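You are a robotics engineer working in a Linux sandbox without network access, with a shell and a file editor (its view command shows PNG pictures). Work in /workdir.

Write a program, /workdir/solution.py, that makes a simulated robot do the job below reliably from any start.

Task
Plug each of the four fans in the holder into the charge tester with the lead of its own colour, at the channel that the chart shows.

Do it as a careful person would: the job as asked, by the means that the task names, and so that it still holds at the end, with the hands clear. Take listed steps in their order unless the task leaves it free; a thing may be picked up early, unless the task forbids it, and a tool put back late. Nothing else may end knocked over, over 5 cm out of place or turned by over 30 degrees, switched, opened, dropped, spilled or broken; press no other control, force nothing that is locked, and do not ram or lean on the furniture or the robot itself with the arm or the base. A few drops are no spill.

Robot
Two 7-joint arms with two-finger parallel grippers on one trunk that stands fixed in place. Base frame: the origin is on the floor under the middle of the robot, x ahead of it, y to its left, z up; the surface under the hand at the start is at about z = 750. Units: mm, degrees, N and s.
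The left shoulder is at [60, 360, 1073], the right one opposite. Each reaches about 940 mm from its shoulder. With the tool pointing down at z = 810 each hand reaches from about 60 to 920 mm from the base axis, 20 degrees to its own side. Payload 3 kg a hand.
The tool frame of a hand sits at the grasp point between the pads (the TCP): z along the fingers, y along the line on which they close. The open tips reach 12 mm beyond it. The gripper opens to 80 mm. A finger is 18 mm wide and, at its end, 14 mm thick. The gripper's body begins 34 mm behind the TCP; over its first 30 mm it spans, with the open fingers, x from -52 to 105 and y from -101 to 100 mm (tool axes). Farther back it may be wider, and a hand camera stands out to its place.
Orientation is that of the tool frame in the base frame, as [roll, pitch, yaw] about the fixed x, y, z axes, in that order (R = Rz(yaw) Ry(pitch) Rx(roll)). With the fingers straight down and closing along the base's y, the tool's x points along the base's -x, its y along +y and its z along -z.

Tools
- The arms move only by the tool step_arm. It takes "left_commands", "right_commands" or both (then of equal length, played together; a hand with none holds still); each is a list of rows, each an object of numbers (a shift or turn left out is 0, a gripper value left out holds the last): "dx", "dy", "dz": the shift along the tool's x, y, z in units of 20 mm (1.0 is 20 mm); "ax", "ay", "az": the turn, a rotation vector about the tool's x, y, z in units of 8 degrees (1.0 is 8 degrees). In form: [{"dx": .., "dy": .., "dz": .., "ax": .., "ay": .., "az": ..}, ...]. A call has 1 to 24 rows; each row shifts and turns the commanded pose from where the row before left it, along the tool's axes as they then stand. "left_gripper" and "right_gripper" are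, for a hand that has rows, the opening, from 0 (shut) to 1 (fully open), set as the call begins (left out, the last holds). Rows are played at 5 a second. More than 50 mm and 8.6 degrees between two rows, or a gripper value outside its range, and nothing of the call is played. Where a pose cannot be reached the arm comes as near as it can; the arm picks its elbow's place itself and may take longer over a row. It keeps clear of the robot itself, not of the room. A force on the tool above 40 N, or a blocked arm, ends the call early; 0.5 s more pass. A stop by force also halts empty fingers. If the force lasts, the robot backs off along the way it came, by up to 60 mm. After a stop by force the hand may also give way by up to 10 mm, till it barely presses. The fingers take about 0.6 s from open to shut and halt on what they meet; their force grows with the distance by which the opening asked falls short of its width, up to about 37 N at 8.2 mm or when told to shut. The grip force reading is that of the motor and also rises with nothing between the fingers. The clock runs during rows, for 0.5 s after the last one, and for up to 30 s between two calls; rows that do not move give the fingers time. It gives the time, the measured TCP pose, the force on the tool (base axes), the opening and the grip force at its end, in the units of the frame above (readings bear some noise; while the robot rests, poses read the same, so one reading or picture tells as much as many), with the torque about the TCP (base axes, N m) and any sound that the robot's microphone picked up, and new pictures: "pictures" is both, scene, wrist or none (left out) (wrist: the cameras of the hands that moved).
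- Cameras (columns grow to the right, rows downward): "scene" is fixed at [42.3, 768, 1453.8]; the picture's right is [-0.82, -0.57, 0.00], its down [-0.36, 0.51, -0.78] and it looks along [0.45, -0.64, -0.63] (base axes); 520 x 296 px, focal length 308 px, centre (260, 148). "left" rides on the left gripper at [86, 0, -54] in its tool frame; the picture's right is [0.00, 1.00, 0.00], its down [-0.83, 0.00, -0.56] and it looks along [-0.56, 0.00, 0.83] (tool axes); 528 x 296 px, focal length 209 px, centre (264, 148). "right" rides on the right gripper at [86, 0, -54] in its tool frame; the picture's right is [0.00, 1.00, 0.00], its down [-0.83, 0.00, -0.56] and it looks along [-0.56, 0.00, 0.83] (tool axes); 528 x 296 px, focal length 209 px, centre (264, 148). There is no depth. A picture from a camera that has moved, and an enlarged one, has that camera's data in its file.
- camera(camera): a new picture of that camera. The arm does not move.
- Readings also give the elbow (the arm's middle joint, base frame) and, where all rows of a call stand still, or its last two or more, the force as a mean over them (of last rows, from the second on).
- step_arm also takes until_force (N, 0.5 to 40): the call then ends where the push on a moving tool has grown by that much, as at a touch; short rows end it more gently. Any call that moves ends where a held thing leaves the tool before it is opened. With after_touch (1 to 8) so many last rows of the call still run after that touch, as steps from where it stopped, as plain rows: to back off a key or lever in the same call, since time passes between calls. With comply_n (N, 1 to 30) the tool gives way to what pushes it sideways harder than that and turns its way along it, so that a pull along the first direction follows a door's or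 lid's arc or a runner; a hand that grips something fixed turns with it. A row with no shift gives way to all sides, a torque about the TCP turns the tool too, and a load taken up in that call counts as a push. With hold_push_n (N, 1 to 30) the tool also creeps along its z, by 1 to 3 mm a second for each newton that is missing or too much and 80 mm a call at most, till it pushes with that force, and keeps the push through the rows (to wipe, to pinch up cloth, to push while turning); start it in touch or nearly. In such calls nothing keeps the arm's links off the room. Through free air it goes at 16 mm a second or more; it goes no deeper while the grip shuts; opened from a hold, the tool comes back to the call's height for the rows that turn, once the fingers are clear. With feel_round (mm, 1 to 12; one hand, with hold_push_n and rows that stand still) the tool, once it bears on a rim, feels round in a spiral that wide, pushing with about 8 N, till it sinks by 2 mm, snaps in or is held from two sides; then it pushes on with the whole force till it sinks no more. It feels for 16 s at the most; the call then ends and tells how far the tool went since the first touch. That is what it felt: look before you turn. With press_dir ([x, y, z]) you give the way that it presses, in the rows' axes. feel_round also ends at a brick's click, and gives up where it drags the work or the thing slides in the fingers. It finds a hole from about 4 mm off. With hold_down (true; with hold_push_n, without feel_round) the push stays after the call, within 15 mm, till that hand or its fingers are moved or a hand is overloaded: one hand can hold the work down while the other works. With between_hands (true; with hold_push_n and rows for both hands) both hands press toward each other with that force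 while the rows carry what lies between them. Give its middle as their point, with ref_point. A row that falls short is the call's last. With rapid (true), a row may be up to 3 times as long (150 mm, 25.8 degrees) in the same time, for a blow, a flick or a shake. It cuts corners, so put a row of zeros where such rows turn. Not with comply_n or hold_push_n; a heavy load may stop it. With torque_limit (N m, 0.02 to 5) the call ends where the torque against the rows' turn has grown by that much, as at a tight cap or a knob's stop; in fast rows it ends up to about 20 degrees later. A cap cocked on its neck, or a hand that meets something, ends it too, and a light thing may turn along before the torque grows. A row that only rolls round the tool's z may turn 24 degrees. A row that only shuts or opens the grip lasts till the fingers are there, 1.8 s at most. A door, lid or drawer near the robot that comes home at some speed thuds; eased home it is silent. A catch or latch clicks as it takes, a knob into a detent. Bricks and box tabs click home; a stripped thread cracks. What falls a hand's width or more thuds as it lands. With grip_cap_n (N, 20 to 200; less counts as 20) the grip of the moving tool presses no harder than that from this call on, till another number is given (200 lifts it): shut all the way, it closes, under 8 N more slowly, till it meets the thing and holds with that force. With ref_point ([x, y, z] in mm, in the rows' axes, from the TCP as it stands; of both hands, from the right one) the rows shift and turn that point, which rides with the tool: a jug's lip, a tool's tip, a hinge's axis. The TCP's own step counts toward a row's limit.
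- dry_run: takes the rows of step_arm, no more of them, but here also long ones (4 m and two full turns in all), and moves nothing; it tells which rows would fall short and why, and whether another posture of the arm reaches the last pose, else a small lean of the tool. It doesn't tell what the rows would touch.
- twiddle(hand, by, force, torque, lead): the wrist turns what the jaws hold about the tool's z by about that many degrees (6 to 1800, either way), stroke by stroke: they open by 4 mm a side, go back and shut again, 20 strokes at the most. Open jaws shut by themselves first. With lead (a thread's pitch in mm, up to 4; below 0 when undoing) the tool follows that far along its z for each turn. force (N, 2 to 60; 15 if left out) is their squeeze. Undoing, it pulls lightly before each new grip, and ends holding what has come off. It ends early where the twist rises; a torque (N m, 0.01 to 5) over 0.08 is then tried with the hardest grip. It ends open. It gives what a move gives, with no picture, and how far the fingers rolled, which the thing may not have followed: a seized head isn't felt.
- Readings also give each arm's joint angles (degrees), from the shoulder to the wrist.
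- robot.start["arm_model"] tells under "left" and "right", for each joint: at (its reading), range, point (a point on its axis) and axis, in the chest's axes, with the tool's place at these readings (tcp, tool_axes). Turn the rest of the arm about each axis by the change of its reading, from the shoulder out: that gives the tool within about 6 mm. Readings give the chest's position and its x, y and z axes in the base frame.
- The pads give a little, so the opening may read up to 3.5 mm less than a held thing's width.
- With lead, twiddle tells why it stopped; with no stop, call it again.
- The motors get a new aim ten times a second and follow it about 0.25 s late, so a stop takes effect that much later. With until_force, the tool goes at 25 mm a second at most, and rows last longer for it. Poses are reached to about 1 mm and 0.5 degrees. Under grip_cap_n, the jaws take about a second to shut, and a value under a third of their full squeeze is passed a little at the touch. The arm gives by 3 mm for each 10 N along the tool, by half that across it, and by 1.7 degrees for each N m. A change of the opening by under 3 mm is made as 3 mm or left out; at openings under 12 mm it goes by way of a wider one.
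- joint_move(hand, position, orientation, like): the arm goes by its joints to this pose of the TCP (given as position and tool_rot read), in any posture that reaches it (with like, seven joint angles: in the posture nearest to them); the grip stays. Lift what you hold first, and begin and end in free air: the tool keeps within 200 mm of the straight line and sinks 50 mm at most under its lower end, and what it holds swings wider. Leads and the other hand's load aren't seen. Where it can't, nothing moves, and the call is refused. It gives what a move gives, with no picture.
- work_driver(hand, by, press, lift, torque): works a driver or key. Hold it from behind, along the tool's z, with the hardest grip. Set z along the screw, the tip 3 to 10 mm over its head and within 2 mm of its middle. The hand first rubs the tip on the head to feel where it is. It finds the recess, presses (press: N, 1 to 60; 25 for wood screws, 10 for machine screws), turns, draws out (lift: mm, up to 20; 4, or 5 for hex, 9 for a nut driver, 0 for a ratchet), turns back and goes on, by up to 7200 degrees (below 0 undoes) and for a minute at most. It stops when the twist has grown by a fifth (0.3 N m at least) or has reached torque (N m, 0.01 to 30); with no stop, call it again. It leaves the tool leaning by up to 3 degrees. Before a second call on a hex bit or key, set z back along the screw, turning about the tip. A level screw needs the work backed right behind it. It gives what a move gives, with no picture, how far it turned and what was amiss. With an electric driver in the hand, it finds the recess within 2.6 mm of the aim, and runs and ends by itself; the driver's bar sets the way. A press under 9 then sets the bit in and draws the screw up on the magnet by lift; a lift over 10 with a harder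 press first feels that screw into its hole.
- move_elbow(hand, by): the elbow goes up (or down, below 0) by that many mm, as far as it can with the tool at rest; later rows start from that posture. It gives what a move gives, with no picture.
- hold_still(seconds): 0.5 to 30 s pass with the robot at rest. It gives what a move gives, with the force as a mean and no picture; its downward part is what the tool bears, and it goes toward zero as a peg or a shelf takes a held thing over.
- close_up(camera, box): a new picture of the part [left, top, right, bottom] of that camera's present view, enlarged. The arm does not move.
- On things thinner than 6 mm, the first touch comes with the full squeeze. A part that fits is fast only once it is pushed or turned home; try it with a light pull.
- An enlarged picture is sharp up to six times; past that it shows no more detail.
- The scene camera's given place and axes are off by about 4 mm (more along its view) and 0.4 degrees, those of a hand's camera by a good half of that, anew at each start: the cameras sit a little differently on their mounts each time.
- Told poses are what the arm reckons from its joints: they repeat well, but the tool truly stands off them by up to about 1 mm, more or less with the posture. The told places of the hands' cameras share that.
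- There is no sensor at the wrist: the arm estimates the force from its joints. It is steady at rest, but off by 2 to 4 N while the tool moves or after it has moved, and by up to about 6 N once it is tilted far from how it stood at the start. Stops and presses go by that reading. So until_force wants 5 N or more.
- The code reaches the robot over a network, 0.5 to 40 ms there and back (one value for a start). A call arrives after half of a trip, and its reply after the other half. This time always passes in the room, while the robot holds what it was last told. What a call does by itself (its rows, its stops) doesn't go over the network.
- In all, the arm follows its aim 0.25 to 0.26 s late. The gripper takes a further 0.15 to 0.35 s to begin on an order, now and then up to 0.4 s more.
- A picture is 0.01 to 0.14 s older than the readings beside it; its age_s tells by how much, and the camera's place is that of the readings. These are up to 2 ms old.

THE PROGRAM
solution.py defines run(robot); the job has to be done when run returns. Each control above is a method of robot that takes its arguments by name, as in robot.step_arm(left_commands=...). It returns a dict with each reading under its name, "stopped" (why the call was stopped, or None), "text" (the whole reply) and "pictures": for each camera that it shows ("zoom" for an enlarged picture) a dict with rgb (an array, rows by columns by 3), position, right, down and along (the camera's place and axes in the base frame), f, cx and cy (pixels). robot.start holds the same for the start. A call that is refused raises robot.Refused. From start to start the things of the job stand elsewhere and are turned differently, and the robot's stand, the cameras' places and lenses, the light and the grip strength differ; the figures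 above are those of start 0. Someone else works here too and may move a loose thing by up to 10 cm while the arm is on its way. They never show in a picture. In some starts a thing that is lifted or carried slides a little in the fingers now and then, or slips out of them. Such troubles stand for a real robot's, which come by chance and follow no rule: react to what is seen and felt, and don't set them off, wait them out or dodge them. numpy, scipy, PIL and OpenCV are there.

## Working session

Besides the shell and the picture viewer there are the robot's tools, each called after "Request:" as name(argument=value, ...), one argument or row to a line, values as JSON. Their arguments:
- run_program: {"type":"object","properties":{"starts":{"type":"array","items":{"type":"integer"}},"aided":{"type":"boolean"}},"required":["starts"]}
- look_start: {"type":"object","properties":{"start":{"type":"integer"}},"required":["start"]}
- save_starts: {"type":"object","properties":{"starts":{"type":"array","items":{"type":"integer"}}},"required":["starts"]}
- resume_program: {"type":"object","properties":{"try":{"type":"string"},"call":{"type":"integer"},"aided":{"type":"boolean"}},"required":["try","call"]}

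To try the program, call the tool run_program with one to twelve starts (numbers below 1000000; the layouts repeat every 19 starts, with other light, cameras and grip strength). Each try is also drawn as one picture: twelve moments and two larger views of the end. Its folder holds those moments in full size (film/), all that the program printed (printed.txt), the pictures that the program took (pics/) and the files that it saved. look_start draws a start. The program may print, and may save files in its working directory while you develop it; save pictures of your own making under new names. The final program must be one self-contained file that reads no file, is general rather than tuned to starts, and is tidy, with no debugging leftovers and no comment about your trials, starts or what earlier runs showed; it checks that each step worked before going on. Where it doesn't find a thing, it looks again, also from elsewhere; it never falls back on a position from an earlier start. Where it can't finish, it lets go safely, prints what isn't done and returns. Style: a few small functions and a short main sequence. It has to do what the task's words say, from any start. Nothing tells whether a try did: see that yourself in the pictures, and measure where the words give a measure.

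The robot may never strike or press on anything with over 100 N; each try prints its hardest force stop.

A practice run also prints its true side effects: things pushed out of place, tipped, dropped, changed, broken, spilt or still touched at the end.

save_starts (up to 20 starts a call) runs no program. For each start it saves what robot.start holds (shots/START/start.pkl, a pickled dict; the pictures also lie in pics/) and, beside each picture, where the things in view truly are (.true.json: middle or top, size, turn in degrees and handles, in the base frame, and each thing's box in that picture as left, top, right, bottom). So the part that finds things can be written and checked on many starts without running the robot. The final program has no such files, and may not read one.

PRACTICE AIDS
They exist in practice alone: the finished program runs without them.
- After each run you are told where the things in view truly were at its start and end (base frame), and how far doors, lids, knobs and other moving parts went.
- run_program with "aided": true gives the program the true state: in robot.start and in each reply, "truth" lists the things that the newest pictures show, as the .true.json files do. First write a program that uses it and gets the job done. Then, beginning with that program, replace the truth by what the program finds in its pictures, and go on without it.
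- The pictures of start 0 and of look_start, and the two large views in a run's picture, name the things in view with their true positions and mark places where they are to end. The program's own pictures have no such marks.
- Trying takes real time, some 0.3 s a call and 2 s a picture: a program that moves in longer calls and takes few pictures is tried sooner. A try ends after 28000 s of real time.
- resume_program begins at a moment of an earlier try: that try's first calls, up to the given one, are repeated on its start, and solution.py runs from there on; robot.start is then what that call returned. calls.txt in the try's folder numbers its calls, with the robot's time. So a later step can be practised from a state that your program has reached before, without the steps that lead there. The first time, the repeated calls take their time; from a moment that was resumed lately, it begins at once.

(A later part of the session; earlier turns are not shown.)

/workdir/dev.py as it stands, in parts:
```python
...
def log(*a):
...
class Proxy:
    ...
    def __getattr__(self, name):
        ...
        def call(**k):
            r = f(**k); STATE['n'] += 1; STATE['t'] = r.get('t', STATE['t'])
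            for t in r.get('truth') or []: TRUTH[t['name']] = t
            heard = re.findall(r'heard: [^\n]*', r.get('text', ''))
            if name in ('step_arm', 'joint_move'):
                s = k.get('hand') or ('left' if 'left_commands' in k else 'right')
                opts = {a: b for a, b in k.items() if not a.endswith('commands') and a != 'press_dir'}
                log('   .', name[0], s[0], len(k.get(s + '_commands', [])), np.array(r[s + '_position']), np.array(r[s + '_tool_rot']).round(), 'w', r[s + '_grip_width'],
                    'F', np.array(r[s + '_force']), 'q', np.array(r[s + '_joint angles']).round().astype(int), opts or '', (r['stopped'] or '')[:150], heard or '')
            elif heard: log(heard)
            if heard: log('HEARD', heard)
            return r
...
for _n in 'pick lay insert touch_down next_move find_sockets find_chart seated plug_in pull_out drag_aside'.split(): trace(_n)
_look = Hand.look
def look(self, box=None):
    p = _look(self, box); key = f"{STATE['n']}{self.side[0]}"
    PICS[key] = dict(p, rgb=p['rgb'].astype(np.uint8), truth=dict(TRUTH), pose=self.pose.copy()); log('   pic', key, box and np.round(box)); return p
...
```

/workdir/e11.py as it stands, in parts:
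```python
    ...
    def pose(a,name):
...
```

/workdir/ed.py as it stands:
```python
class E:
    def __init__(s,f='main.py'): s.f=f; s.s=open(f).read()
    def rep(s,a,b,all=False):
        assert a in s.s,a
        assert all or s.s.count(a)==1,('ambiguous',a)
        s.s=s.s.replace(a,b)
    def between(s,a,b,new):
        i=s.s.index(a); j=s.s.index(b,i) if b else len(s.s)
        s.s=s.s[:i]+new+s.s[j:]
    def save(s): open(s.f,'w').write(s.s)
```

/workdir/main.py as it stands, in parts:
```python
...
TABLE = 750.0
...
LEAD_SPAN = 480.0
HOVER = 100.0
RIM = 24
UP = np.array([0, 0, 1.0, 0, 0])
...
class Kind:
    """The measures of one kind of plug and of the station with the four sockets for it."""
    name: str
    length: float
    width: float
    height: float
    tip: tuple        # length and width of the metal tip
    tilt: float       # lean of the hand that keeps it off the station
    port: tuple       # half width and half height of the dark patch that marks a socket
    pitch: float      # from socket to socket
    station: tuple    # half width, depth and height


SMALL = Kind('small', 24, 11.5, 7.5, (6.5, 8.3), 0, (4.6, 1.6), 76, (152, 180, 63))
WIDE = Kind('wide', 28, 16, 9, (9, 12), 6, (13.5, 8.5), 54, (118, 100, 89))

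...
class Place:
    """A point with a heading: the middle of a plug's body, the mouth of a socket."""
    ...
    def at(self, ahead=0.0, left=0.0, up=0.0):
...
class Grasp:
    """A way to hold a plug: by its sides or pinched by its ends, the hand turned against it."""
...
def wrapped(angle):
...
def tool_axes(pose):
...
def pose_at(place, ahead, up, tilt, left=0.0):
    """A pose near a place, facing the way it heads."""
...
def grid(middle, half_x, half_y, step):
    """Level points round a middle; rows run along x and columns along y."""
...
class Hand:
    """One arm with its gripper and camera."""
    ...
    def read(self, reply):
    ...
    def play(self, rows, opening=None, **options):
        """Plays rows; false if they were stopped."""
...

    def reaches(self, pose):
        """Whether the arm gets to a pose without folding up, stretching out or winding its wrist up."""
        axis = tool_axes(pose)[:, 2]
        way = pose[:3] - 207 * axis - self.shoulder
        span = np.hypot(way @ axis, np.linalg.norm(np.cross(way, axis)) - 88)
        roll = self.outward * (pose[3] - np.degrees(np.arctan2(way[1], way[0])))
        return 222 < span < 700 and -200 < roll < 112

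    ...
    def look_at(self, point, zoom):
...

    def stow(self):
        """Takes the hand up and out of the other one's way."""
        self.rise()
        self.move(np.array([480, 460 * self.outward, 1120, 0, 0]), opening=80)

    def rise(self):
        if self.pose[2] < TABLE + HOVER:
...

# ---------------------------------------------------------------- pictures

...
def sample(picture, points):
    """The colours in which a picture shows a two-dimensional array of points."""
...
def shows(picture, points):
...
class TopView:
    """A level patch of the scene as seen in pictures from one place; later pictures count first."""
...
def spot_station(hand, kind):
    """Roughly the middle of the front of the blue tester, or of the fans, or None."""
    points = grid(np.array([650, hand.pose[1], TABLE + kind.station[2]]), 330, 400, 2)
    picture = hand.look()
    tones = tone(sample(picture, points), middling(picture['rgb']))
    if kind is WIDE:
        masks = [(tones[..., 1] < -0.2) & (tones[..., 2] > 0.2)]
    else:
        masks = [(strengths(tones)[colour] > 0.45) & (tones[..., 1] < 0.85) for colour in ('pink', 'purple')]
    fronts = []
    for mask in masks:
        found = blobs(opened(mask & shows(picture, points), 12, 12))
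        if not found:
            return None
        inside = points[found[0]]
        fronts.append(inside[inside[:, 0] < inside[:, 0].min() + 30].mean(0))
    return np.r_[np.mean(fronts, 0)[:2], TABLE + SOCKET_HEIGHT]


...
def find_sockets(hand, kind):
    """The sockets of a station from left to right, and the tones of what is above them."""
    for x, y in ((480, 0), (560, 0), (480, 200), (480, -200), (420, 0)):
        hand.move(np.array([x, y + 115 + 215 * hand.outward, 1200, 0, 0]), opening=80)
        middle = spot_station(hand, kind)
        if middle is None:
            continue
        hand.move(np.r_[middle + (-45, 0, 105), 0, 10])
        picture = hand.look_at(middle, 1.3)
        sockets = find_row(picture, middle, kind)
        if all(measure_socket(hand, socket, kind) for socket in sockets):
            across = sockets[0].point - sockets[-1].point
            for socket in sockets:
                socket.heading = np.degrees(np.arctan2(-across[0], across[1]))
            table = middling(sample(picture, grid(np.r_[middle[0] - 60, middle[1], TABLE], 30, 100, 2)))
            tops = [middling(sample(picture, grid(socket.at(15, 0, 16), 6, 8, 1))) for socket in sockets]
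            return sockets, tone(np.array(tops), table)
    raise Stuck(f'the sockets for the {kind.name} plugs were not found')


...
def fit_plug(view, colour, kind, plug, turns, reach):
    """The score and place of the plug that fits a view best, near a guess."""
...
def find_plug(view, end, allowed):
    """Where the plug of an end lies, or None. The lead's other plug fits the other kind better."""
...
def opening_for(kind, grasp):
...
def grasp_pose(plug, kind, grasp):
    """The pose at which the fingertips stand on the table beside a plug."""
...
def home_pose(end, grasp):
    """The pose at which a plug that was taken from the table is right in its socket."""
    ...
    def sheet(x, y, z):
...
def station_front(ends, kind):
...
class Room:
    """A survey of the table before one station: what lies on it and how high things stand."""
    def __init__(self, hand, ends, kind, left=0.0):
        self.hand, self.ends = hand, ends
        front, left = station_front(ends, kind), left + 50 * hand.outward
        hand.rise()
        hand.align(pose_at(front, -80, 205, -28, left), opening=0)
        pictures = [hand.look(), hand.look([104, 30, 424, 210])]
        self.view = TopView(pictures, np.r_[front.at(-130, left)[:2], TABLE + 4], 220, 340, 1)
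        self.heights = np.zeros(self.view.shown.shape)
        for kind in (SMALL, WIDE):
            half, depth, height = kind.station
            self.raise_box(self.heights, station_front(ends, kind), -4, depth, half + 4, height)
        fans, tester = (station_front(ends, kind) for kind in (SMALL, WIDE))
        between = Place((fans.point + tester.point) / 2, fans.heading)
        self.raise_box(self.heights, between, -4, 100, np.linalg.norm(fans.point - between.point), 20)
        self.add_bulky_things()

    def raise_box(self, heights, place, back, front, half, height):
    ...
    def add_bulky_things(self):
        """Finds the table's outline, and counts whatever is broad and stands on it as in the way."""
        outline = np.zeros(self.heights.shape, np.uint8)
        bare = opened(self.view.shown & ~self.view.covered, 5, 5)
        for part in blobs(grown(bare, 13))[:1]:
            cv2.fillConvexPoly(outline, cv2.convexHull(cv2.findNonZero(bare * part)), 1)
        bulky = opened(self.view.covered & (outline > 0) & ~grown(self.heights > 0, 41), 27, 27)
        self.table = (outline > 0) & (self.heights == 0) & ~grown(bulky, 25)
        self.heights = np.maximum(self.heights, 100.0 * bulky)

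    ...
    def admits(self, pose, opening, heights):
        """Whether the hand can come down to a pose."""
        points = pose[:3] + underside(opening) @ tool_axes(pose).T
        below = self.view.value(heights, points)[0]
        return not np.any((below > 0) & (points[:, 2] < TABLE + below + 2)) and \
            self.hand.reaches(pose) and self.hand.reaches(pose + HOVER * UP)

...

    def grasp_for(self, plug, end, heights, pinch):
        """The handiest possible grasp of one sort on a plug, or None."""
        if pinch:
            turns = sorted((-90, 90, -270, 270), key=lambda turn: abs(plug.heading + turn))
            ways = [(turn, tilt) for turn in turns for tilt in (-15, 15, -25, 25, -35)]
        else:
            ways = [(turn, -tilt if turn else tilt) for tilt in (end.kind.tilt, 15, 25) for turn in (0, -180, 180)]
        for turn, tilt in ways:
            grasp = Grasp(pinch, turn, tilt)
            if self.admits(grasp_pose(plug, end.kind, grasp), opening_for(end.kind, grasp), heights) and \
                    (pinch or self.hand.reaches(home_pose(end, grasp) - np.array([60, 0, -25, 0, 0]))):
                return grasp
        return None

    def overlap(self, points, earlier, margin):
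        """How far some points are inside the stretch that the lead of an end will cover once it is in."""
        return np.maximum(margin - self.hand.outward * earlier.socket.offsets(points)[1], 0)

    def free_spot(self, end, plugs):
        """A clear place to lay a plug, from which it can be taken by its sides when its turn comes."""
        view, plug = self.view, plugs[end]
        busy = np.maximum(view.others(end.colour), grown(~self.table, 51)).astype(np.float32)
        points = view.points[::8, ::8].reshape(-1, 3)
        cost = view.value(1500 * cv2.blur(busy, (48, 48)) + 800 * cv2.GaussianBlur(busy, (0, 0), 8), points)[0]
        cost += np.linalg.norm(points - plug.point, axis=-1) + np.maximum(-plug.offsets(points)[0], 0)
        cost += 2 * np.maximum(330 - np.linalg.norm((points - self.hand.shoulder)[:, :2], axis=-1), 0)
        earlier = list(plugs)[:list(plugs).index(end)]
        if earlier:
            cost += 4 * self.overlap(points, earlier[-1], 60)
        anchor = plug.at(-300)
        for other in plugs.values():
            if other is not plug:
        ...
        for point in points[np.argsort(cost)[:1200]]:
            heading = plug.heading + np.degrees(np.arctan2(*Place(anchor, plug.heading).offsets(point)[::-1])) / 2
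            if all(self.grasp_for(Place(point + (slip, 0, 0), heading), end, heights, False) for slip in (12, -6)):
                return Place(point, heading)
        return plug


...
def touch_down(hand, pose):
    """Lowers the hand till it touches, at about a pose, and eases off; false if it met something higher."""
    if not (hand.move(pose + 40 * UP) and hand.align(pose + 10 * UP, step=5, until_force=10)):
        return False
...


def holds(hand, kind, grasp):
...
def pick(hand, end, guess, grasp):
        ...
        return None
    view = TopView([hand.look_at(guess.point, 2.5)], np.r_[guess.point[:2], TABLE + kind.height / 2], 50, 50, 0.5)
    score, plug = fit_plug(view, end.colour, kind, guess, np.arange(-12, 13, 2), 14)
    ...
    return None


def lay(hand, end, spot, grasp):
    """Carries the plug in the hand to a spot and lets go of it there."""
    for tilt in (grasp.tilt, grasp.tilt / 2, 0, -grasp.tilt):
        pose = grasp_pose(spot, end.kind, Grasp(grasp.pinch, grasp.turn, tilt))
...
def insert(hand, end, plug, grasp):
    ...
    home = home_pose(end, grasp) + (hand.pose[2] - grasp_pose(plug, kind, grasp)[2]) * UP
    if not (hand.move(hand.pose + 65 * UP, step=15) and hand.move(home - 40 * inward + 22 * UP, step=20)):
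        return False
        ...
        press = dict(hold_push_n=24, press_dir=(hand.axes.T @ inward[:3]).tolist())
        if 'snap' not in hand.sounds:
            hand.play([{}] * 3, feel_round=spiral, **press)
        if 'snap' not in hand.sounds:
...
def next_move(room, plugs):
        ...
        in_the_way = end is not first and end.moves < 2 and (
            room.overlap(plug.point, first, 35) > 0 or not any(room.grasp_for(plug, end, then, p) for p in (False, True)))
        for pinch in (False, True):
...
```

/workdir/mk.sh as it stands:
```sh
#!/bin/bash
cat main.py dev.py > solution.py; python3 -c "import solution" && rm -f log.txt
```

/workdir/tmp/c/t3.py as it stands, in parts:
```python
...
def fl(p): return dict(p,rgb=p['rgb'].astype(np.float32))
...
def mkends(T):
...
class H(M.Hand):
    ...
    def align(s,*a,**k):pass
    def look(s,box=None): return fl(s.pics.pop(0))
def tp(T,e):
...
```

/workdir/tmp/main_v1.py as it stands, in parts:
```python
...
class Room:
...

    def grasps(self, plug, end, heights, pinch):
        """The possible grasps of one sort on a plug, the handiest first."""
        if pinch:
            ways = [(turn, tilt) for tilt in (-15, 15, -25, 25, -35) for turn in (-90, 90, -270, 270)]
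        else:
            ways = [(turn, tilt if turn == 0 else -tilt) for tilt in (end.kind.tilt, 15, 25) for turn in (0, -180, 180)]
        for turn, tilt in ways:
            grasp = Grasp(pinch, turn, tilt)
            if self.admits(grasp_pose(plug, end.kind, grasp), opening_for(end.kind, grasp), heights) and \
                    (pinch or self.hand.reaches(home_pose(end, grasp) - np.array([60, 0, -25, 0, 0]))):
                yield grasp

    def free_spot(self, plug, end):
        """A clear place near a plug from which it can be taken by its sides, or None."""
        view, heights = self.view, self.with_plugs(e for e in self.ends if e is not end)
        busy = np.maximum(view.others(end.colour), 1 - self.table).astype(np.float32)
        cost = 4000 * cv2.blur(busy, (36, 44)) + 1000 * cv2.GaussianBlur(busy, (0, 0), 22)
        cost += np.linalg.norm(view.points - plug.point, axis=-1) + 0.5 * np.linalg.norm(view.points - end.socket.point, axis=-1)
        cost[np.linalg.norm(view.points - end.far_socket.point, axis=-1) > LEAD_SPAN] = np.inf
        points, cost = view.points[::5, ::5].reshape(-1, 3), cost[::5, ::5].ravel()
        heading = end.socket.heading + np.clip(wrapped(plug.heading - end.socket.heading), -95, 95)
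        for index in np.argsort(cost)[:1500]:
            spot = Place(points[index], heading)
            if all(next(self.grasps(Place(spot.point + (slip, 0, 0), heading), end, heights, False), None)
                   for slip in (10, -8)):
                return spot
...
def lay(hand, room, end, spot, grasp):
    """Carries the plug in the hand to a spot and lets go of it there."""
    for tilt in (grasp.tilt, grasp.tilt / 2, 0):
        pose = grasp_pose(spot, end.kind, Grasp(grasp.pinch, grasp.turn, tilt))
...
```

```bash
cd /workdir; python3 - <<'EOF'
from ed import E
e=E()
e.rep("for first in range(0, len(rows), 24):","for first in range(0, len(rows), 20):")
e.rep("rows[first:first + 24]","rows[first:first + 20]")
e.rep('''    def grip(self, opening):''','''    def swing(self, goal):
        """Takes the empty hand to a pose, with the elbow leaning in, where the wrist has most play."""
        self.rise()
        angles = Rotation.from_matrix(tool_axes(goal)).as_euler('xyz', degrees=True)
        self.read(self.robot.joint_move(hand=self.side, position=goal[:3].tolist(), orientation=angles.tolist(), like=POSTURE))
        self.pose[3] = goal[3] + wrapped(self.pose[3] - goal[3])

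    def grip(self, opening):''')
e.rep("RIM = 24\n","RIM = 24\nPOSTURE = [-72, -30, 80, 130, 28, 87, -8]\n")
e.save()
EOF
cat > x1.py <<'EOF'

def run(robot):
    np.set_printoptions(precision=0,suppress=True,linewidth=200)
    L,R=Hand(robot,'left'),Hand(robot,'right')
    R.stow()
    def go(h,p,f=None):
        t=h.reply['t'];p=np.array(p,float);(f or h.move)(p)
        print(h.side[0],p,'err %.1f'%np.abs(h.pose-p).max(),np.array(h.reply[h.side+'_joint angles']),'%.0fs'%(h.reply['t']-t),(h.reply['stopped'] or '')[:80],file=F,flush=True)
    F=open('log.txt','w')
    for seq in ([(400,380,862,110,0),(400,380,790,110,0),(400,380,830,110,0),(470,160,830,0,0)],[(465,380,866,0,15),(465,380,795,0,15),(380,380,805,10,15),(380,380,870,10,15)],[(265,330,810,90,0),(265,330,780,90,0),(470,160,830,0,0)],[(300,330,850,90,0),(300,330,780,90,0),(470,390,830,0,0)]):
        go(L,(430,330,1001,0,-28),L.swing)
        for p in seq: go(L,p)
    go(L,(430,330,1001,0,-28),L.swing)
    r=robot.dry_run(left_commands=[dict(dx=10,dz=5),dict(az=-10)]);print({k:v for k,v in r.items()},file=F)
    L.stow();print(np.array(L.reply['left_joint angles']),L.reply['left_elbow'],file=F)
    for seq in ([(380,-150,862,-120,6),(380,-150,790,-120,6),(470,30,830,0,6)],[(270,-260,830,-90,6),(270,-260,790,-90,6),(470,-130,830,0,6)],[(370,60,862,-110,6),(370,60,790,-110,6),(470,30,830,0,6)],[(480,-220,866,0,25),(480,-220,800,0,25),(380,-200,800,0,25),(380,-200,870,0,25)]):
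        go(R,(430,-130,1001,0,-28),R.swing)
        for p in seq: go(R,p)
    go(R,(430,-130,1001,0,-28),R.swing)
    R.stow();print(np.array(R.reply['right_joint angles']),R.reply['right_elbow'],file=F)
EOF
cat main.py x1.py > solution.py
```

```text
(no output)
```

Request:
run_program(
  starts=[0],
  aided=true,
)

```text
start 0: the program ran to its end; ended at 106 s after 48 calls; force stops 0; side effects: none; picture: runs/020_start0/film.png
truly, at the start (base frame, mm): white lead middle [447.0, 53.0, 753.0]; small white plug middle [405.0, 312.0, 754.0], turned 8.0 degrees; wide white plug middle [495.0, -208.0, 754.0], turned -170.0 degrees; pink lead middle [401.0, 237.0, 753.0]; small pink plug middle [394.0, 496.0, 754.0], turned -2.0 degrees; wide pink plug middle [391.0, -25.0, 755.0], turned 171.0 degrees; purple lead middle [449.0, 110.0, 752.0]; small purple plug middle [459.0, 374.0, 754.0], turned -2.0 degrees; wide purple plug middle [438.0, -157.0, 754.0], turned 178.0 degrees; black lead middle [381.0, 115.0, 752.0]; small black plug middle [372.0, 376.0, 754.0], turned 3.0 degrees; wide black plug middle [384.0, -150.0, 754.0], turned -178.0 degrees; white test fan middle [598.0, 390.0, 804.0], turned -180.0 degrees; pink test fan middle [598.0, 314.0, 804.0], turned -180.0 degrees; purple test fan middle [598.0, 238.0, 804.0], turned -180.0 degrees; black test fan middle [598.0, 162.0, 804.0], turned -180.0 degrees
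truly, at the end (base frame, mm): white lead middle [447.0, 53.0, 753.0]; small white plug middle [405.0, 312.0, 754.0], turned 8.0 degrees; wide white plug middle [495.0, -208.0, 754.0], turned -170.0 degrees; pink lead middle [401.0, 237.0, 753.0]; small pink plug middle [394.0, 496.0, 754.0], turned -2.0 degrees; wide pink plug middle [391.0, -25.0, 755.0], turned 171.0 degrees; purple lead middle [449.0, 110.0, 752.0]; small purple plug middle [459.0, 374.0, 754.0], turned -2.0 degrees; wide purple plug middle [438.0, -157.0, 754.0], turned 178.0 degrees; black lead middle [381.0, 115.0, 752.0]; small black plug middle [372.0, 376.0, 754.0], turned 3.0 degrees; wide black plug middle [384.0, -150.0, 754.0], turned -178.0 degrees; white test fan middle [598.0, 390.0, 804.0], turned -180.0 degrees; pink test fan middle [598.0, 314.0, 804.0], turned -180.0 degrees; red tape gun middle [459.0, 624.0, 779.0], turned 10.0 degrees; purple test fan middle [598.0, 238.0, 804.0], turned -180.0 degrees
```

```bash
cd /workdir; cat runs/020_start0/log.txt | tr -d '.' | sed 's/  */ /g' | cut -c1-900
```

```text
l [ 430 330 1001 0 -28] err 04 [-70 -25 70 136 20 84 -15] 5s 
l [400 380 862 110 0] err 04 [-76 -46 87 161 70 50 60] 4s 
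l [400 380 790 110 0] err 04 [-93 -45 109 157 85 42 51] 1s 
l [400 380 830 110 0] err 03 [-84 -43 97 159 75 44 57] 1s 
l [470 160 830 0 0] err 03 [-81 -36 114 141 59 39 -14] 4s 
l [ 430 330 1001 0 -28] err 04 [-70 -25 70 136 20 84 -15] 3s 
l [465 380 866 0 15] err 13 [-88 -2 91 163 28 3 -24] 2s 
l [465 380 795 0 15] err 06 [ -6 17 1 161 -5 -13 0] 3s 
l [380 380 805 10 15] err 11 [-39 14 46 173 39 -22 -24] 2s 
l [380 380 870 10 15] err 262 [-87 3 103 170 73 -10 -48] 2s 
l [ 430 330 1001 0 -28] err 03 [-70 -25 70 135 20 84 -16] 5s 
l [265 330 810 90 0] err 515 [-53 -66 81 174 81 74 18] 2s 
l [265 330 780 90 0] err 789 [-54 -76 86 174 86 84 18] 1s 
l [470 160 830 0 0] err 05 [-67 -80 98 138 89 77 -25] 3s 
l [ 430 330 1001 0 -28] err 04 [-70 -25 70 135 20 84 -15] 3s 
l [300 330 850 90 0] err 171 [-52 -89 88 174 90 92 34] 3s 
l [300 330 780 90 0] err 759 [-52 -82 90 174 90 84 35] 1s 
l [470 390 830 0 0] err 10 [-91 -80 97 146 90 78 -56] 3s 
l [ 430 330 1001 0 -28] err 04 [-70 -25 70 135 20 84 -15] 3s 
{'stopped': None, 'text': 'every row is in reach', 'every row is in reach': '', 'truth': [{'name': 'white lead', 'centre': [4470, 530, 7530], 'corners': [[4080, 2890, 7540], [4900, -1820, 7540], [4900, -1820, 7540], [4080, 2890, 7540]], 'top_z': 7550}, {'name': 'small white plug', 'centre': [4050, 3120, 7540], 'size': [120, 80, 300], 'yaw': 80, 'tilt': 90, 'foot_top_z': [7500, 7570]}, {'name': 'wide white plug', 'centre': [4950, -2080, 7540], 'size': [160, 90, 370], 'yaw': -1700, 'tilt': 90, 'foot_top_z': [7500, 7590]}, {'name': 'pink lead', 'centre': [4010, 2370, 7530], 'corners': [[3930, 4730, 7540], [3950, 10, 7540], [3950, 10, 7540], [3930, 4730, 7540]], 'top_z': 7560}, {'name': 'small pink plug', 'centre': [3940, 4960, 7540], 'size': [120, 80, 300], 'yaw': -20, 'tilt': 90,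 'foot_top_z': [7500, 7570]}, {'name': 'wide pink plug', 'centre': [3910, -250, 7550], 'size': [160, 90, 370], '
[-66 -33 45 134 24 73 -34] [640, 2231, 13687]
r [ 430 -130 1001 0 -28] err 03 [-68 -28 88 125 34 88 2] 56s 
r [ 380 -150 862 -120 6] err 08 [-50 -63 93 149 71 68 107] 4s 
r [ 380 -150 790 -120 6] err 05 [-57 -65 106 147 82 61 103] 1s 
r [470 30 830 0 6] err 10 [-68 -61 110 121 72 53 2] 4s 
r [ 430 -130 1001 0 -28] err 08 [-68 -28 88 125 34 88 2] 3s 
r [ 270 -260 830 -90 6] err 196 [-28 -83 93 174 90 82 58] 3s 
r [ 270 -260 790 -90 6] err 07 [-34 -63 107 173 97 58 68] 1s 
r [ 470 -130 830 0 6] err 04 [-64 -72 101 139 88 64 -22] 3s 
r [ 430 -130 1001 0 -28] err 03 [-68 -28 88 125 34 88 2] 3s 
r [ 370 60 862 -110 6] err 09 [-50 -78 95 123 77 83 119] 4s 
r [ 370 60 790 -110 6] err 05 [-53 -82 103 121 84 78 118] 1s 
r [470 30 830 0 6] err 09 [-62 -79 101 120 86 70 -0] 4s 
r [ 430 -130 1001 0 -28] err 01 [-68 -28 89 125 34 88 2] 3s 
r [ 480 -220 866 0 25] err 06 [-85 -22 122 149 93 2 -51] 2s 
r [ 480 -220 800 0 25] err 02 [-89 -40 127 142 119 14 -68] 1s 
r [ 380 -200 800 0 25] err 02 [-71 -36 124 152 135 9 -72] 2s 
r [ 380 -200 870 0 25] err 07 [-63 -14 113 154 124 -8 -72] 1s 
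r [ 430 -130 1001 0 -28] err 04 [-68 -28 89 124 34 88 2] 3s 
[-66 -32 45 133 23 73 -34] [640, -2259, 13709]
```

```bash
cd /workdir; python3 - <<'EOF'
from ed import E
e=E()
e.between('    def move(self, goal','    def align','''    def rows(self, poses):
        """The rows that lead from here through some poses."""
        rows, point, axes = [], self.pose[:3], self.axes
        for pose in poses:
            shift = axes.T @ (pose[:3] - point) / 20
            point, before, axes = pose[:3], axes, tool_axes(pose)
            turn = Rotation.from_matrix(before.T @ axes).as_rotvec(degrees=True) / 8
            rows.append(dict(zip(('dx', 'dy', 'dz', 'ax', 'ay', 'az'), map(float, [*shift, *turn]))))
        return rows

    def move(self, goal, step=45.0, **options):
        """Goes straight to a pose and settles there; false if it didn't get there."""
        way = goal - self.pose
        count = int(max(np.linalg.norm(way[:3]) / step, np.linalg.norm(way[3:]) / 8)) + 1
        rows = self.rows(np.linspace(self.pose, goal, count + 1)[1:])
        return self.play(rows + [{}] * 2, **options) and np.abs(goal - self.pose).max() < 6

    def can_follow(self, poses):
        """Whether the arm, as it stands, can go straight from one pose to the next."""
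        path = [pose for start, goal in zip([self.pose] + poses, poses) for pose in np.linspace(start, goal, 4)[1:]]
        return 'every row is in reach' in self.robot.dry_run(**{self.side + '_commands': self.rows(path)})['text']

''')
e.save()
EOF
cat > x2.py <<'EOF'

def run(robot):
    import time
    global POSTURE
    L,R=Hand(robot,'left'),Hand(robot,'right')
    R.stow();F=open('log.txt','w');t0=time.time()
    for name,like in (('natural',[0,-8,0,136,0,80,0]),('inward',[-72,-30,80,130,28,87,-8])):
      POSTURE=like
      for h,y,ys,s in ((L,340,160,1),(R,-200,-20,-1)):
        h.swing(np.array([430,330 if h is L else -130,1001,0,-28.]))
        print(name,h.side,np.round(h.reply[h.side+'_joint angles']),file=F)
        ways=[(90,0),(115,0),(90,15),(-90,0),(-90,-20)]+([(0,-35),(0,-15),(0,15),(0,25)] if h is L else [(0,-15),(0,25)])
        for yaw,tilt in ways:
            line=''
            for x in (265,290,315,340,370,400,440,490):
                g=np.array([x,y,763,yaw*s,tilt],float);path=[g+60*UP,g]
                if yaw: 
                    home=np.array([495,ys,806,0 if yaw>0 else -180*s,tilt],float);path+=[g+40*UP,home+(-40,0,22,0,0),home]
                else: path+=[g+40*UP]
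                line+=('#' if h.can_follow(path) else '.')+('r' if h.reaches(g) and h.reaches(g+60*UP) else ' ')+' '
            print('%4d %3d'%(yaw,tilt),line,round(time.time()-t0),file=F,flush=True)
        h.stow()
EOF
cat main.py x2.py > solution.py
```

```text
(no output)
```

Request:
run_program(
  starts=[0],
)

```text
start 0: the program ran to its end; ended at 25 s after 265 calls; force stops 0; side effects: none; picture: runs/021_start0/film.png
truly, at the start (base frame, mm): white lead middle [447.0, 53.0, 753.0]; small white plug middle [405.0, 312.0, 754.0], turned 8.0 degrees; wide white plug middle [495.0, -208.0, 754.0], turned -170.0 degrees; pink lead middle [401.0, 237.0, 753.0]; small pink plug middle [394.0, 496.0, 754.0], turned -2.0 degrees; wide pink plug middle [391.0, -25.0, 755.0], turned 171.0 degrees; purple lead middle [449.0, 110.0, 752.0]; small purple plug middle [459.0, 374.0, 754.0], turned -2.0 degrees; wide purple plug middle [438.0, -157.0, 754.0], turned 178.0 degrees; black lead middle [381.0, 115.0, 752.0]; small black plug middle [372.0, 376.0, 754.0], turned 3.0 degrees; wide black plug middle [384.0, -150.0, 754.0], turned -178.0 degrees; white test fan middle [598.0, 390.0, 804.0], turned -180.0 degrees; pink test fan middle [598.0, 314.0, 804.0], turned -180.0 degrees; purple test fan middle [598.0, 238.0, 804.0], turned -180.0 degrees; black test fan middle [598.0, 162.0, 804.0], turned -180.0 degrees
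truly, at the end (base frame, mm): white lead middle [447.0, 53.0, 753.0]; small white plug middle [405.0, 312.0, 754.0], turned 8.0 degrees; wide white plug middle [495.0, -208.0, 754.0], turned -170.0 degrees; pink lead middle [401.0, 237.0, 753.0]; small pink plug middle [394.0, 496.0, 754.0], turned -2.0 degrees; wide pink plug middle [391.0, -25.0, 755.0], turned 171.0 degrees; purple lead middle [449.0, 110.0, 752.0]; small purple plug middle [459.0, 374.0, 754.0], turned -2.0 degrees; wide purple plug middle [438.0, -157.0, 754.0], turned 178.0 degrees; black lead middle [381.0, 115.0, 752.0]; small black plug middle [372.0, 376.0, 754.0], turned 3.0 degrees; wide black plug middle [384.0, -150.0, 754.0], turned -178.0 degrees; white test fan middle [598.0, 390.0, 804.0], turned -180.0 degrees; pink test fan middle [598.0, 314.0, 804.0], turned -180.0 degrees; red tape gun middle [459.0, 624.0, 779.0], turned 10.0 degrees; purple test fan middle [598.0, 238.0, 804.0], turned -180.0 degrees
```

```bash
cd /workdir; cat runs/021_start0/log.txt
```

```text
natural left [ -3.  -8.   7. 136.   2.  80.   2.]
  90   0 .  .  #  #  #r #r #r #r  3
 115   0 .  .  #  #  #  #  #  #   5
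  90  15 .  .  #  #  #r #r #r #r  7
 -90   0 .  .  #  #  #r #r #r #r  9
 -90 -20 .  .  #  #  #r #r #r #r  11
   0 -35 #r #r #r #r #r #r #r #r  12
   0 -15 #  #  #r #r #r #r #r #r  13
   0  15 .  .  .  #  #  #  #r #r  15
   0  25 .  .  .  #  #  #  #r #r  17
natural right [ 21.   0.   6. 127.  12.  78.  22.]
  90   0 #  #  #  #  #  #  #  #r  21
 115   0 #  #  #  #  #  #  #  #   23
  90  15 #  #  #  #  #  #  #  #   25
 -90   0 #  #  #  #r #r #r #r #r  27
 -90 -20 #r #r #r #r #r #r #r #r  28
   0 -15 #  #r #r #r #r #r #r #r  29
   0  25 #  #  #  #  #  #r #r #r  31
inward left [-70. -25.  70. 135.  20.  84. -15.]
  90   0 .  .  #  #  #r #r #r #r  36
 115   0 .  .  #  #  #  #  #  #   38
  90  15 .  .  #  #  #r #r #r #r  40
 -90   0 .  .  #  #  #r #r #r #r  41
 -90 -20 .  .  #  #  #r #r #r #r  43
   0 -35 #r #r #r #r #r #r #r #r  43
   0 -15 #  #  #r #r #r #r #r #r  44
   0  15 .  .  .  #  #  #  #r #r  46
   0  25 .  .  .  #  #  #  #r #r  47
inward right [-69. -28.  89. 124.  34.  89.   2.]
  90   0 #  #  #  #  #  #  #  #r  52
 115   0 #  #  #  #  #  #  #  #   53
  90  15 #  #  #  #  #  #  #  #   54
 -90   0 #  #  #  #r #r #r #r #r  56
 -90 -20 #r #r #r #r #r #r #r #r  57
   0 -15 #  #r #r #r #r #r #r #r  58
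   0  25 #  #  #  #  #  #r #r #r  59
```

```bash
cd /workdir; cat > rp.py <<'EOF'
# rp.py run start n [colour]: replay the survey whose last picture is call n
from t3 import *
H.swing=lambda s,*a,**k:None
H.can_follow=lambda s,p:True
def load(run,st,n):
    P=pickle.load(open(f'runs/{run}_start{st}/P.pkl','rb'));k='l' if f'{n}l' in P else 'r'
    pics=[P[f'{n-1}{k}'],P[f'{n}{k}']];T=pics[1]['truth'];T0=[p['truth'] for p in P.values() if 'white test fan' in p['truth']][0];ends=mkends(T0)
    kind,side=(M.SMALL,'left') if k=='l' else (M.WIDE,'right')
    return M.Room(H(side,pics),ends,kind),[e for e in ends if e.kind is kind],T,pics
if __name__=='__main__':
    room,mine,T,pics=load(*sys.argv[1:3],int(sys.argv[3]));v=room.view
    rgb=M.sample(fl(pics[0]),v.points);s=M.shows(pics[1],v.points);rgb[s]=M.sample(fl(pics[1]),v.points)[s];rgb[~v.shown]=0
    sh=v.shares;m=np.dstack([sh['pink']+sh['white']+.6*sh['purple'],sh['white']+.6*sh['black'],sh['white']+sh['purple']]).clip(0,1)*255
    m[~room.table]=m[~room.table]*.5+50
    for e in mine:
        p=M.find_plug(v,e,room.table);q=tp(T,e) if f'{e.kind.name} {e.colour} plug' in T else None
        print(e.colour,p and (p.point[:2],p.heading),q and (q.point[:2],q.heading),q and M.fit_plug(v,e.colour,e.kind,q,np.arange(-12,13,4),6)[0])
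    sheet([rgb[::-1,::-1].astype(np.uint8),m[::-1,::-1].astype(np.uint8)],2)
EOF
python3 rp.py 019 14 100
```

```text
white (array([446., 483.]), np.int64(75)) (array([447.2, 483.8]), 76.0) 0.96920913
pink None (array([301.9, 368.8]), 88.0) 0.0
purple (array([391., 428.]), np.int64(101)) (array([390.5, 428.8]), 99.0) 0.99223536
black (array([419., 277.]), np.int64(34)) (array([498.8, 212. ]), 0.0) 0.20495537
```

View /workdir/tmp/s.png

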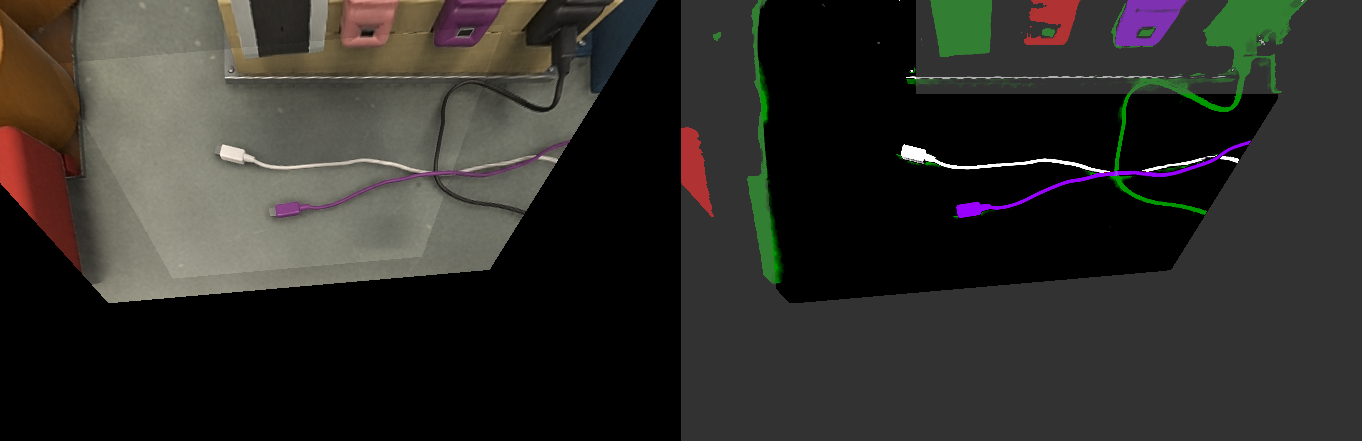

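```bash
cd /workdir; python3 - <<'EOF'
from ed import E
e=E()
e.rep("HOVER = 100.0","HOVER = 60.0")
e.rep("    station: tuple    # half width, depth and height","    blocks: tuple     # the station's parts: how far behind the sockets they begin, half width, height")
e.rep("76, (152, 180, 63))","76, ((-3, 136, 63), (9, 168, 50)))")
e.rep("54, (118, 100, 89))","54, ((-3, 122, 89),))")
e.rep("TABLE + kind.station[2]","TABLE + kind.blocks[0][2]")
e.rep('''            half, depth, height = kind.station
            self.raise_box(self.heights, station_front(ends, kind), -4, depth, half + 4, height)
''','''            for back, half, height in kind.blocks:
                self.raise_box(self.heights, station_front(ends, kind), back, 180, half, height)
''')
e.rep("between, -4, 100,","between, 0, 180,")
e.rep("100.0 * bulky","70.0 * bulky")
e.between("    def reaches(self, pose)","    def look(self",'''    def reaches(self, pose):
        """Whether the arm gets to a pose with ease, without folding up or stretching out."""
        axis = tool_axes(pose)[:, 2]
        way = pose[:3] - 207 * axis - self.shoulder
        return 222 < np.hypot(way @ axis, np.linalg.norm(np.cross(way, axis)) - 88) < 700

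''')
e.between("    def stow(self)","# ---------------------------------------------------------------- pictures",'''    def stow(self):
        """Takes the hand up and out of the other one's way."""
        self.swing(np.array([480, 480 * self.outward, 1100, 0, 0]), lean=0)


''')
e.between("    def swing(self, goal)","    def grip(",'''    def swing(self, goal, lean=1):
        """Takes the empty hand to a high pose in a fresh posture. With the elbow leaning in, the wrist has most play."""
        if self.pose[2] < TABLE + 90:
            self.move(np.r_[self.pose[:2], TABLE + 100, self.pose[3:]])
        angles = Rotation.from_matrix(tool_axes(goal)).as_euler('xyz', degrees=True)
        self.read(self.robot.joint_move(hand=self.side, position=goal[:3].tolist(), orientation=angles.tolist(),
                                        like=[-72 * lean, -30, 80 * lean, 130, 28 * lean, 87, 0]))
        self.pose[3] = wrapped(self.pose[3])

''')
e.rep("POSTURE = [-72, -30, 80, 130, 28, 87, -8]\n","")
e.rep("        hand.move(np.r_[middle + (-45, 0, 105), 0, 10])\n","        hand.swing(np.r_[middle + (-45, 0, 105), 0, 10])\n")
e.rep('''        hand.rise()
        hand.align(pose_at(front, -80, 205, -28, left), opening=0)
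''','''        hand.swing(pose_at(front, -80, 205, -28, left))
        hand.align(pose_at(front, -80, 205, -28, left), opening=0)
''')
e.rep('''points[:, 2] < TABLE + below + 2)) and \\
            self.hand.reaches(pose) and self.hand.reaches(pose + HOVER * UP)''','''points[:, 2] < TABLE + below + 2))''')
e.between("    def grasp_for(","    def overlap",'''    def grasps(self, plug, end, heights, pinch):
        """The grasps of one sort for which there is room round a plug, the handiest first."""
        if pinch:
            ways = [(turn, tilt) for turn in (-90, 90, -270, 270) for tilt in (-15, 15, -25, 25, -35, 35)]
        else:
            ways = [(turn, -tilt if turn else tilt) for turn in (0, -180, 180) for tilt in (end.kind.tilt, 15, 25)]
        found = []
        for turn, tilt in ways:
            grasp = Grasp(pinch, turn, tilt)
            pose = grasp_pose(plug, end.kind, grasp)
            if -200 < self.hand.outward * pose[3] < 150 and self.admits(pose, opening_for(end.kind, grasp), heights):
                easy = self.hand.reaches(pose + HOVER * UP)
                found.append((abs(tilt) + 40 * (abs(pose[3]) > 90 if pinch else turn != 0) + 100 * (not easy), grasp))
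        return [grasp for _, grasp in sorted(found, key=lambda item: item[0])]

    def grasp_for(self, plug, end, heights, pinch):
        """The handiest grasp of one sort that the arm can carry out, or None."""
        for grasp in self.grasps(plug, end, heights, pinch):
            pose = grasp_pose(plug, end.kind, grasp)
            onward = [] if pinch else [pose + 40 * UP, home_pose(end, grasp)]
            if self.hand.can_follow([pose + HOVER * UP, pose] + onward):
                return grasp
        return None

''')
e.rep('''            if all(self.grasp_for(Place(point + (slip, 0, 0), heading), end, heights, False) for slip in (12, -6)):
                return Place(point, heading)
''','''            if self.hand.reaches(np.r_[point + (-10, 0, HOVER + 8), 0, 0]) and \\
                    any(grasp.turn == 0 for grasp in self.grasps(Place(point + (12, 0, 0), heading), end, heights, False)):
                return Place(point, heading)
''')
e.rep("not any(room.grasp_for(plug, end, then, p) for p in (False, True))","not any(room.grasps(plug, end, then, p) for p in (False, True))")
e.rep("for tilt in (grasp.tilt, grasp.tilt / 2, 0, -grasp.tilt):","for tilt in (grasp.tilt, grasp.tilt / 2, 0):")
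e.rep("    if not (hand.move(pose + 40 * UP) and hand.align(pose + 10 * UP, step=5, until_force=10)):","    if not (hand.move(pose + 35 * UP) and hand.align(pose + 10 * UP, step=5, until_force=10)):")
e.rep("hand.move(hand.pose + 65 * UP, step=15) and","hand.move(hand.pose + 40 * UP, step=15) and hand.move(home - 70 * inward + 30 * UP, step=20) and")
e.rep(" and hand.move(home - 40 * inward + 22 * UP, step=20)):"," and hand.move(home - 35 * inward + 20 * UP)):")
e.rep("        if 'snap' not in hand.sounds:\n            hand.play([{}] * 3","        if 'snap' not in hand.sounds and holds(hand, kind, grasp):\n            hand.play([{}] * 3")
e.rep("        if 'snap' not in hand.sounds:\n            hand.play([{}] * 8","        if 'snap' not in hand.sounds and holds(hand, kind, grasp):\n            hand.play([{}] * 8")
e.rep("view = TopView([hand.look_at(guess.point, 2.5)]","view = TopView([hand.look_at(guess.point, 1.8)]")
e.save()
e=E('dev.py')
e.rep("_look = Hand.look",'''_pick = pick
def pick(*a):
    r = _pick(*a); STATE['miss'] = 0 if r else STATE.get('miss', 0) + 1; STATE['picks'] = STATE.get('picks', 0) + 1
    if STATE['miss'] >= 4 or STATE['picks'] > 26: raise RuntimeError('dev abort')
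    return r
_look = Hand.look''')
e.rep("            elif heard: log(heard)","            elif name == 'dry_run' and 'every row' not in r['text']: log('   dry', r['text'][:200])")
e.save()
EOF
cat > t6.py <<'EOF'
from t3 import *
import json
for st in range(19):
    T={}
    for f in glob.glob(f'shots/{st}/pics/*.true.json'):
        d=json.load(open(f))
        for t in (d if isinstance(d,list) else d['things']): T[t['name']]=t
    ends=mkends(T);out=[]
    for kind,side in ((M.SMALL,'left'),(M.WIDE,'right')):
        h=H(side,[]);room=M.Room.__new__(M.Room);room.hand=h;room.ends=ends
        v=M.TopView.__new__(M.TopView);v.points=M.grid(np.r_[M.station_front(ends,kind).at(-130)[:2],754],220,340,1);v.step=1;room.view=v;room.heights=np.zeros(v.points.shape[:2])
        for k in (M.SMALL,M.WIDE):
            for b,hf,ht in k.blocks: room.raise_box(room.heights,M.station_front(ends,k),b,180,hf,ht)
        for e in ends:
            if e.kind is kind:
                if f'{e.kind.name} {e.colour} plug' not in T: out.append('   ?   ');continue
                p=tp(T,e);g=[room.grasps(p,e,room.heights,x) for x in (False,True)]
                out.append(''.join('%s%3d%s'%('P' if x[0].pinch else 'S' if x[0].turn==0 else 'F',x[0].tilt,' ' if h.reaches(M.grasp_pose(p,kind,x[0])+60*M.UP) else '*') if x else '  -  ' for x in g))
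    print('%2d'%st,'|'.join(out))
EOF
python3 t6.py; ./mk.sh
```

```text
 0 S  0 P-15 |S  0 P-15 |  -  P 15 |S  0 P-15 |  -  P 15 |S  6 P-15 |  -  P-15 |S  6 P-15 
 1   -  P 15 |S 25 P-15 |  -  P 15 |S 15 P-15 |  -  P-15 |S  6 P-15 |  -  P-15 |S 25 P-15 
 2   -  P-15 |S  0 P-15 |  -  P 15 |S  0 P-15 |  -  P-15 |S  6 P-15 |  -  P 15 |S  6 P-15 
 3 S  0 P-15 |S  0 P-15 |  -  P-15 |S  0 P-15 |S  6 P-15 |  -  P 25 |  -  P 15 |S  6 P-15 
 4   -  P-15 |S  0*P-25 |  -  P 15 |S  0*P-35 |  -    -  |S  6 P-15 |  -  P 15 |S 15 P-15 
 5   -  P-15 |   ?   |  -  P 15 |S  0 P-15 |  -  P-15 |S  6 P-15 |  -  P 25 |S  6 P-15 
 6   -  P 15 |S  0*P-25 |  -  P 15 |S  0 P-15 |S  6 P-15 |S 15 P-15 |  -  P 15 |S  6 P-15 
 7   -  P-15 |   ?   |  -  P 15 |S  0 P-15 |  -  P-15 |S  6 P-15 |  -  P-15 |S  6 P-15 
 8    ?   |   ?   |   ?   |   ?   |  -  P-15 |  -  P-15 |  -  P 15 |S  6 P-15 
 9    ?   |   ?   |   ?   |   ?   |  -  P-15 |S  6*P-25 |  -  P 15 |S  6 P-15 
10   -  P 15 |   ?   |  -  P 15 |  -  P-15 |  -  P-15 |S 15 P-15 |  -  P 15 |  -  P 35 
11 S  0 P-15 |   ?   |  -  P 15 |  -  P-15 |  -  P-15 |S  6 P-15 |  -  P 15 |S  6 P-15 
12   -  P 15 |S 25 P-15 |  -  P-15 |  -  P-15 |  -  P-15 |S 15 P-15 |  -  P 15 |S  6 P-15 
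13    ?   |   ?   |  -  P 15 |   ?   |S  6 P-15 |S 15 P-15 |  -  P-15 |  -  P 25 
14   -  P-15 |   ?   |  -  P 15 |  -  P 15 |  -  P-15 |S  6 P-15 |  -  P 15 |S  6 P-15 
15    ?   |   ?   |   ?   |   ?   |  -  P-15 |S  6 P-15 |  -  P 15 |S  6 P-15 
16    ?   |   ?   |   ?   |   ?   |S  6 P-15 |S 15 P-15 |  -  P-15 |S  6 P-15 
17   -  P-15 |   ?   |  -  P 15 |S 15 P-15 |  -  P-15 |S  6 P-15 |  -  P 25 |S  6 P-15 
18 S 15 P-15 |S  0 P-15 |  -  P 15 |S  0 P-15 |   ?   |S  6 P-15 |  -  P-15 |S  6 P-15 
```

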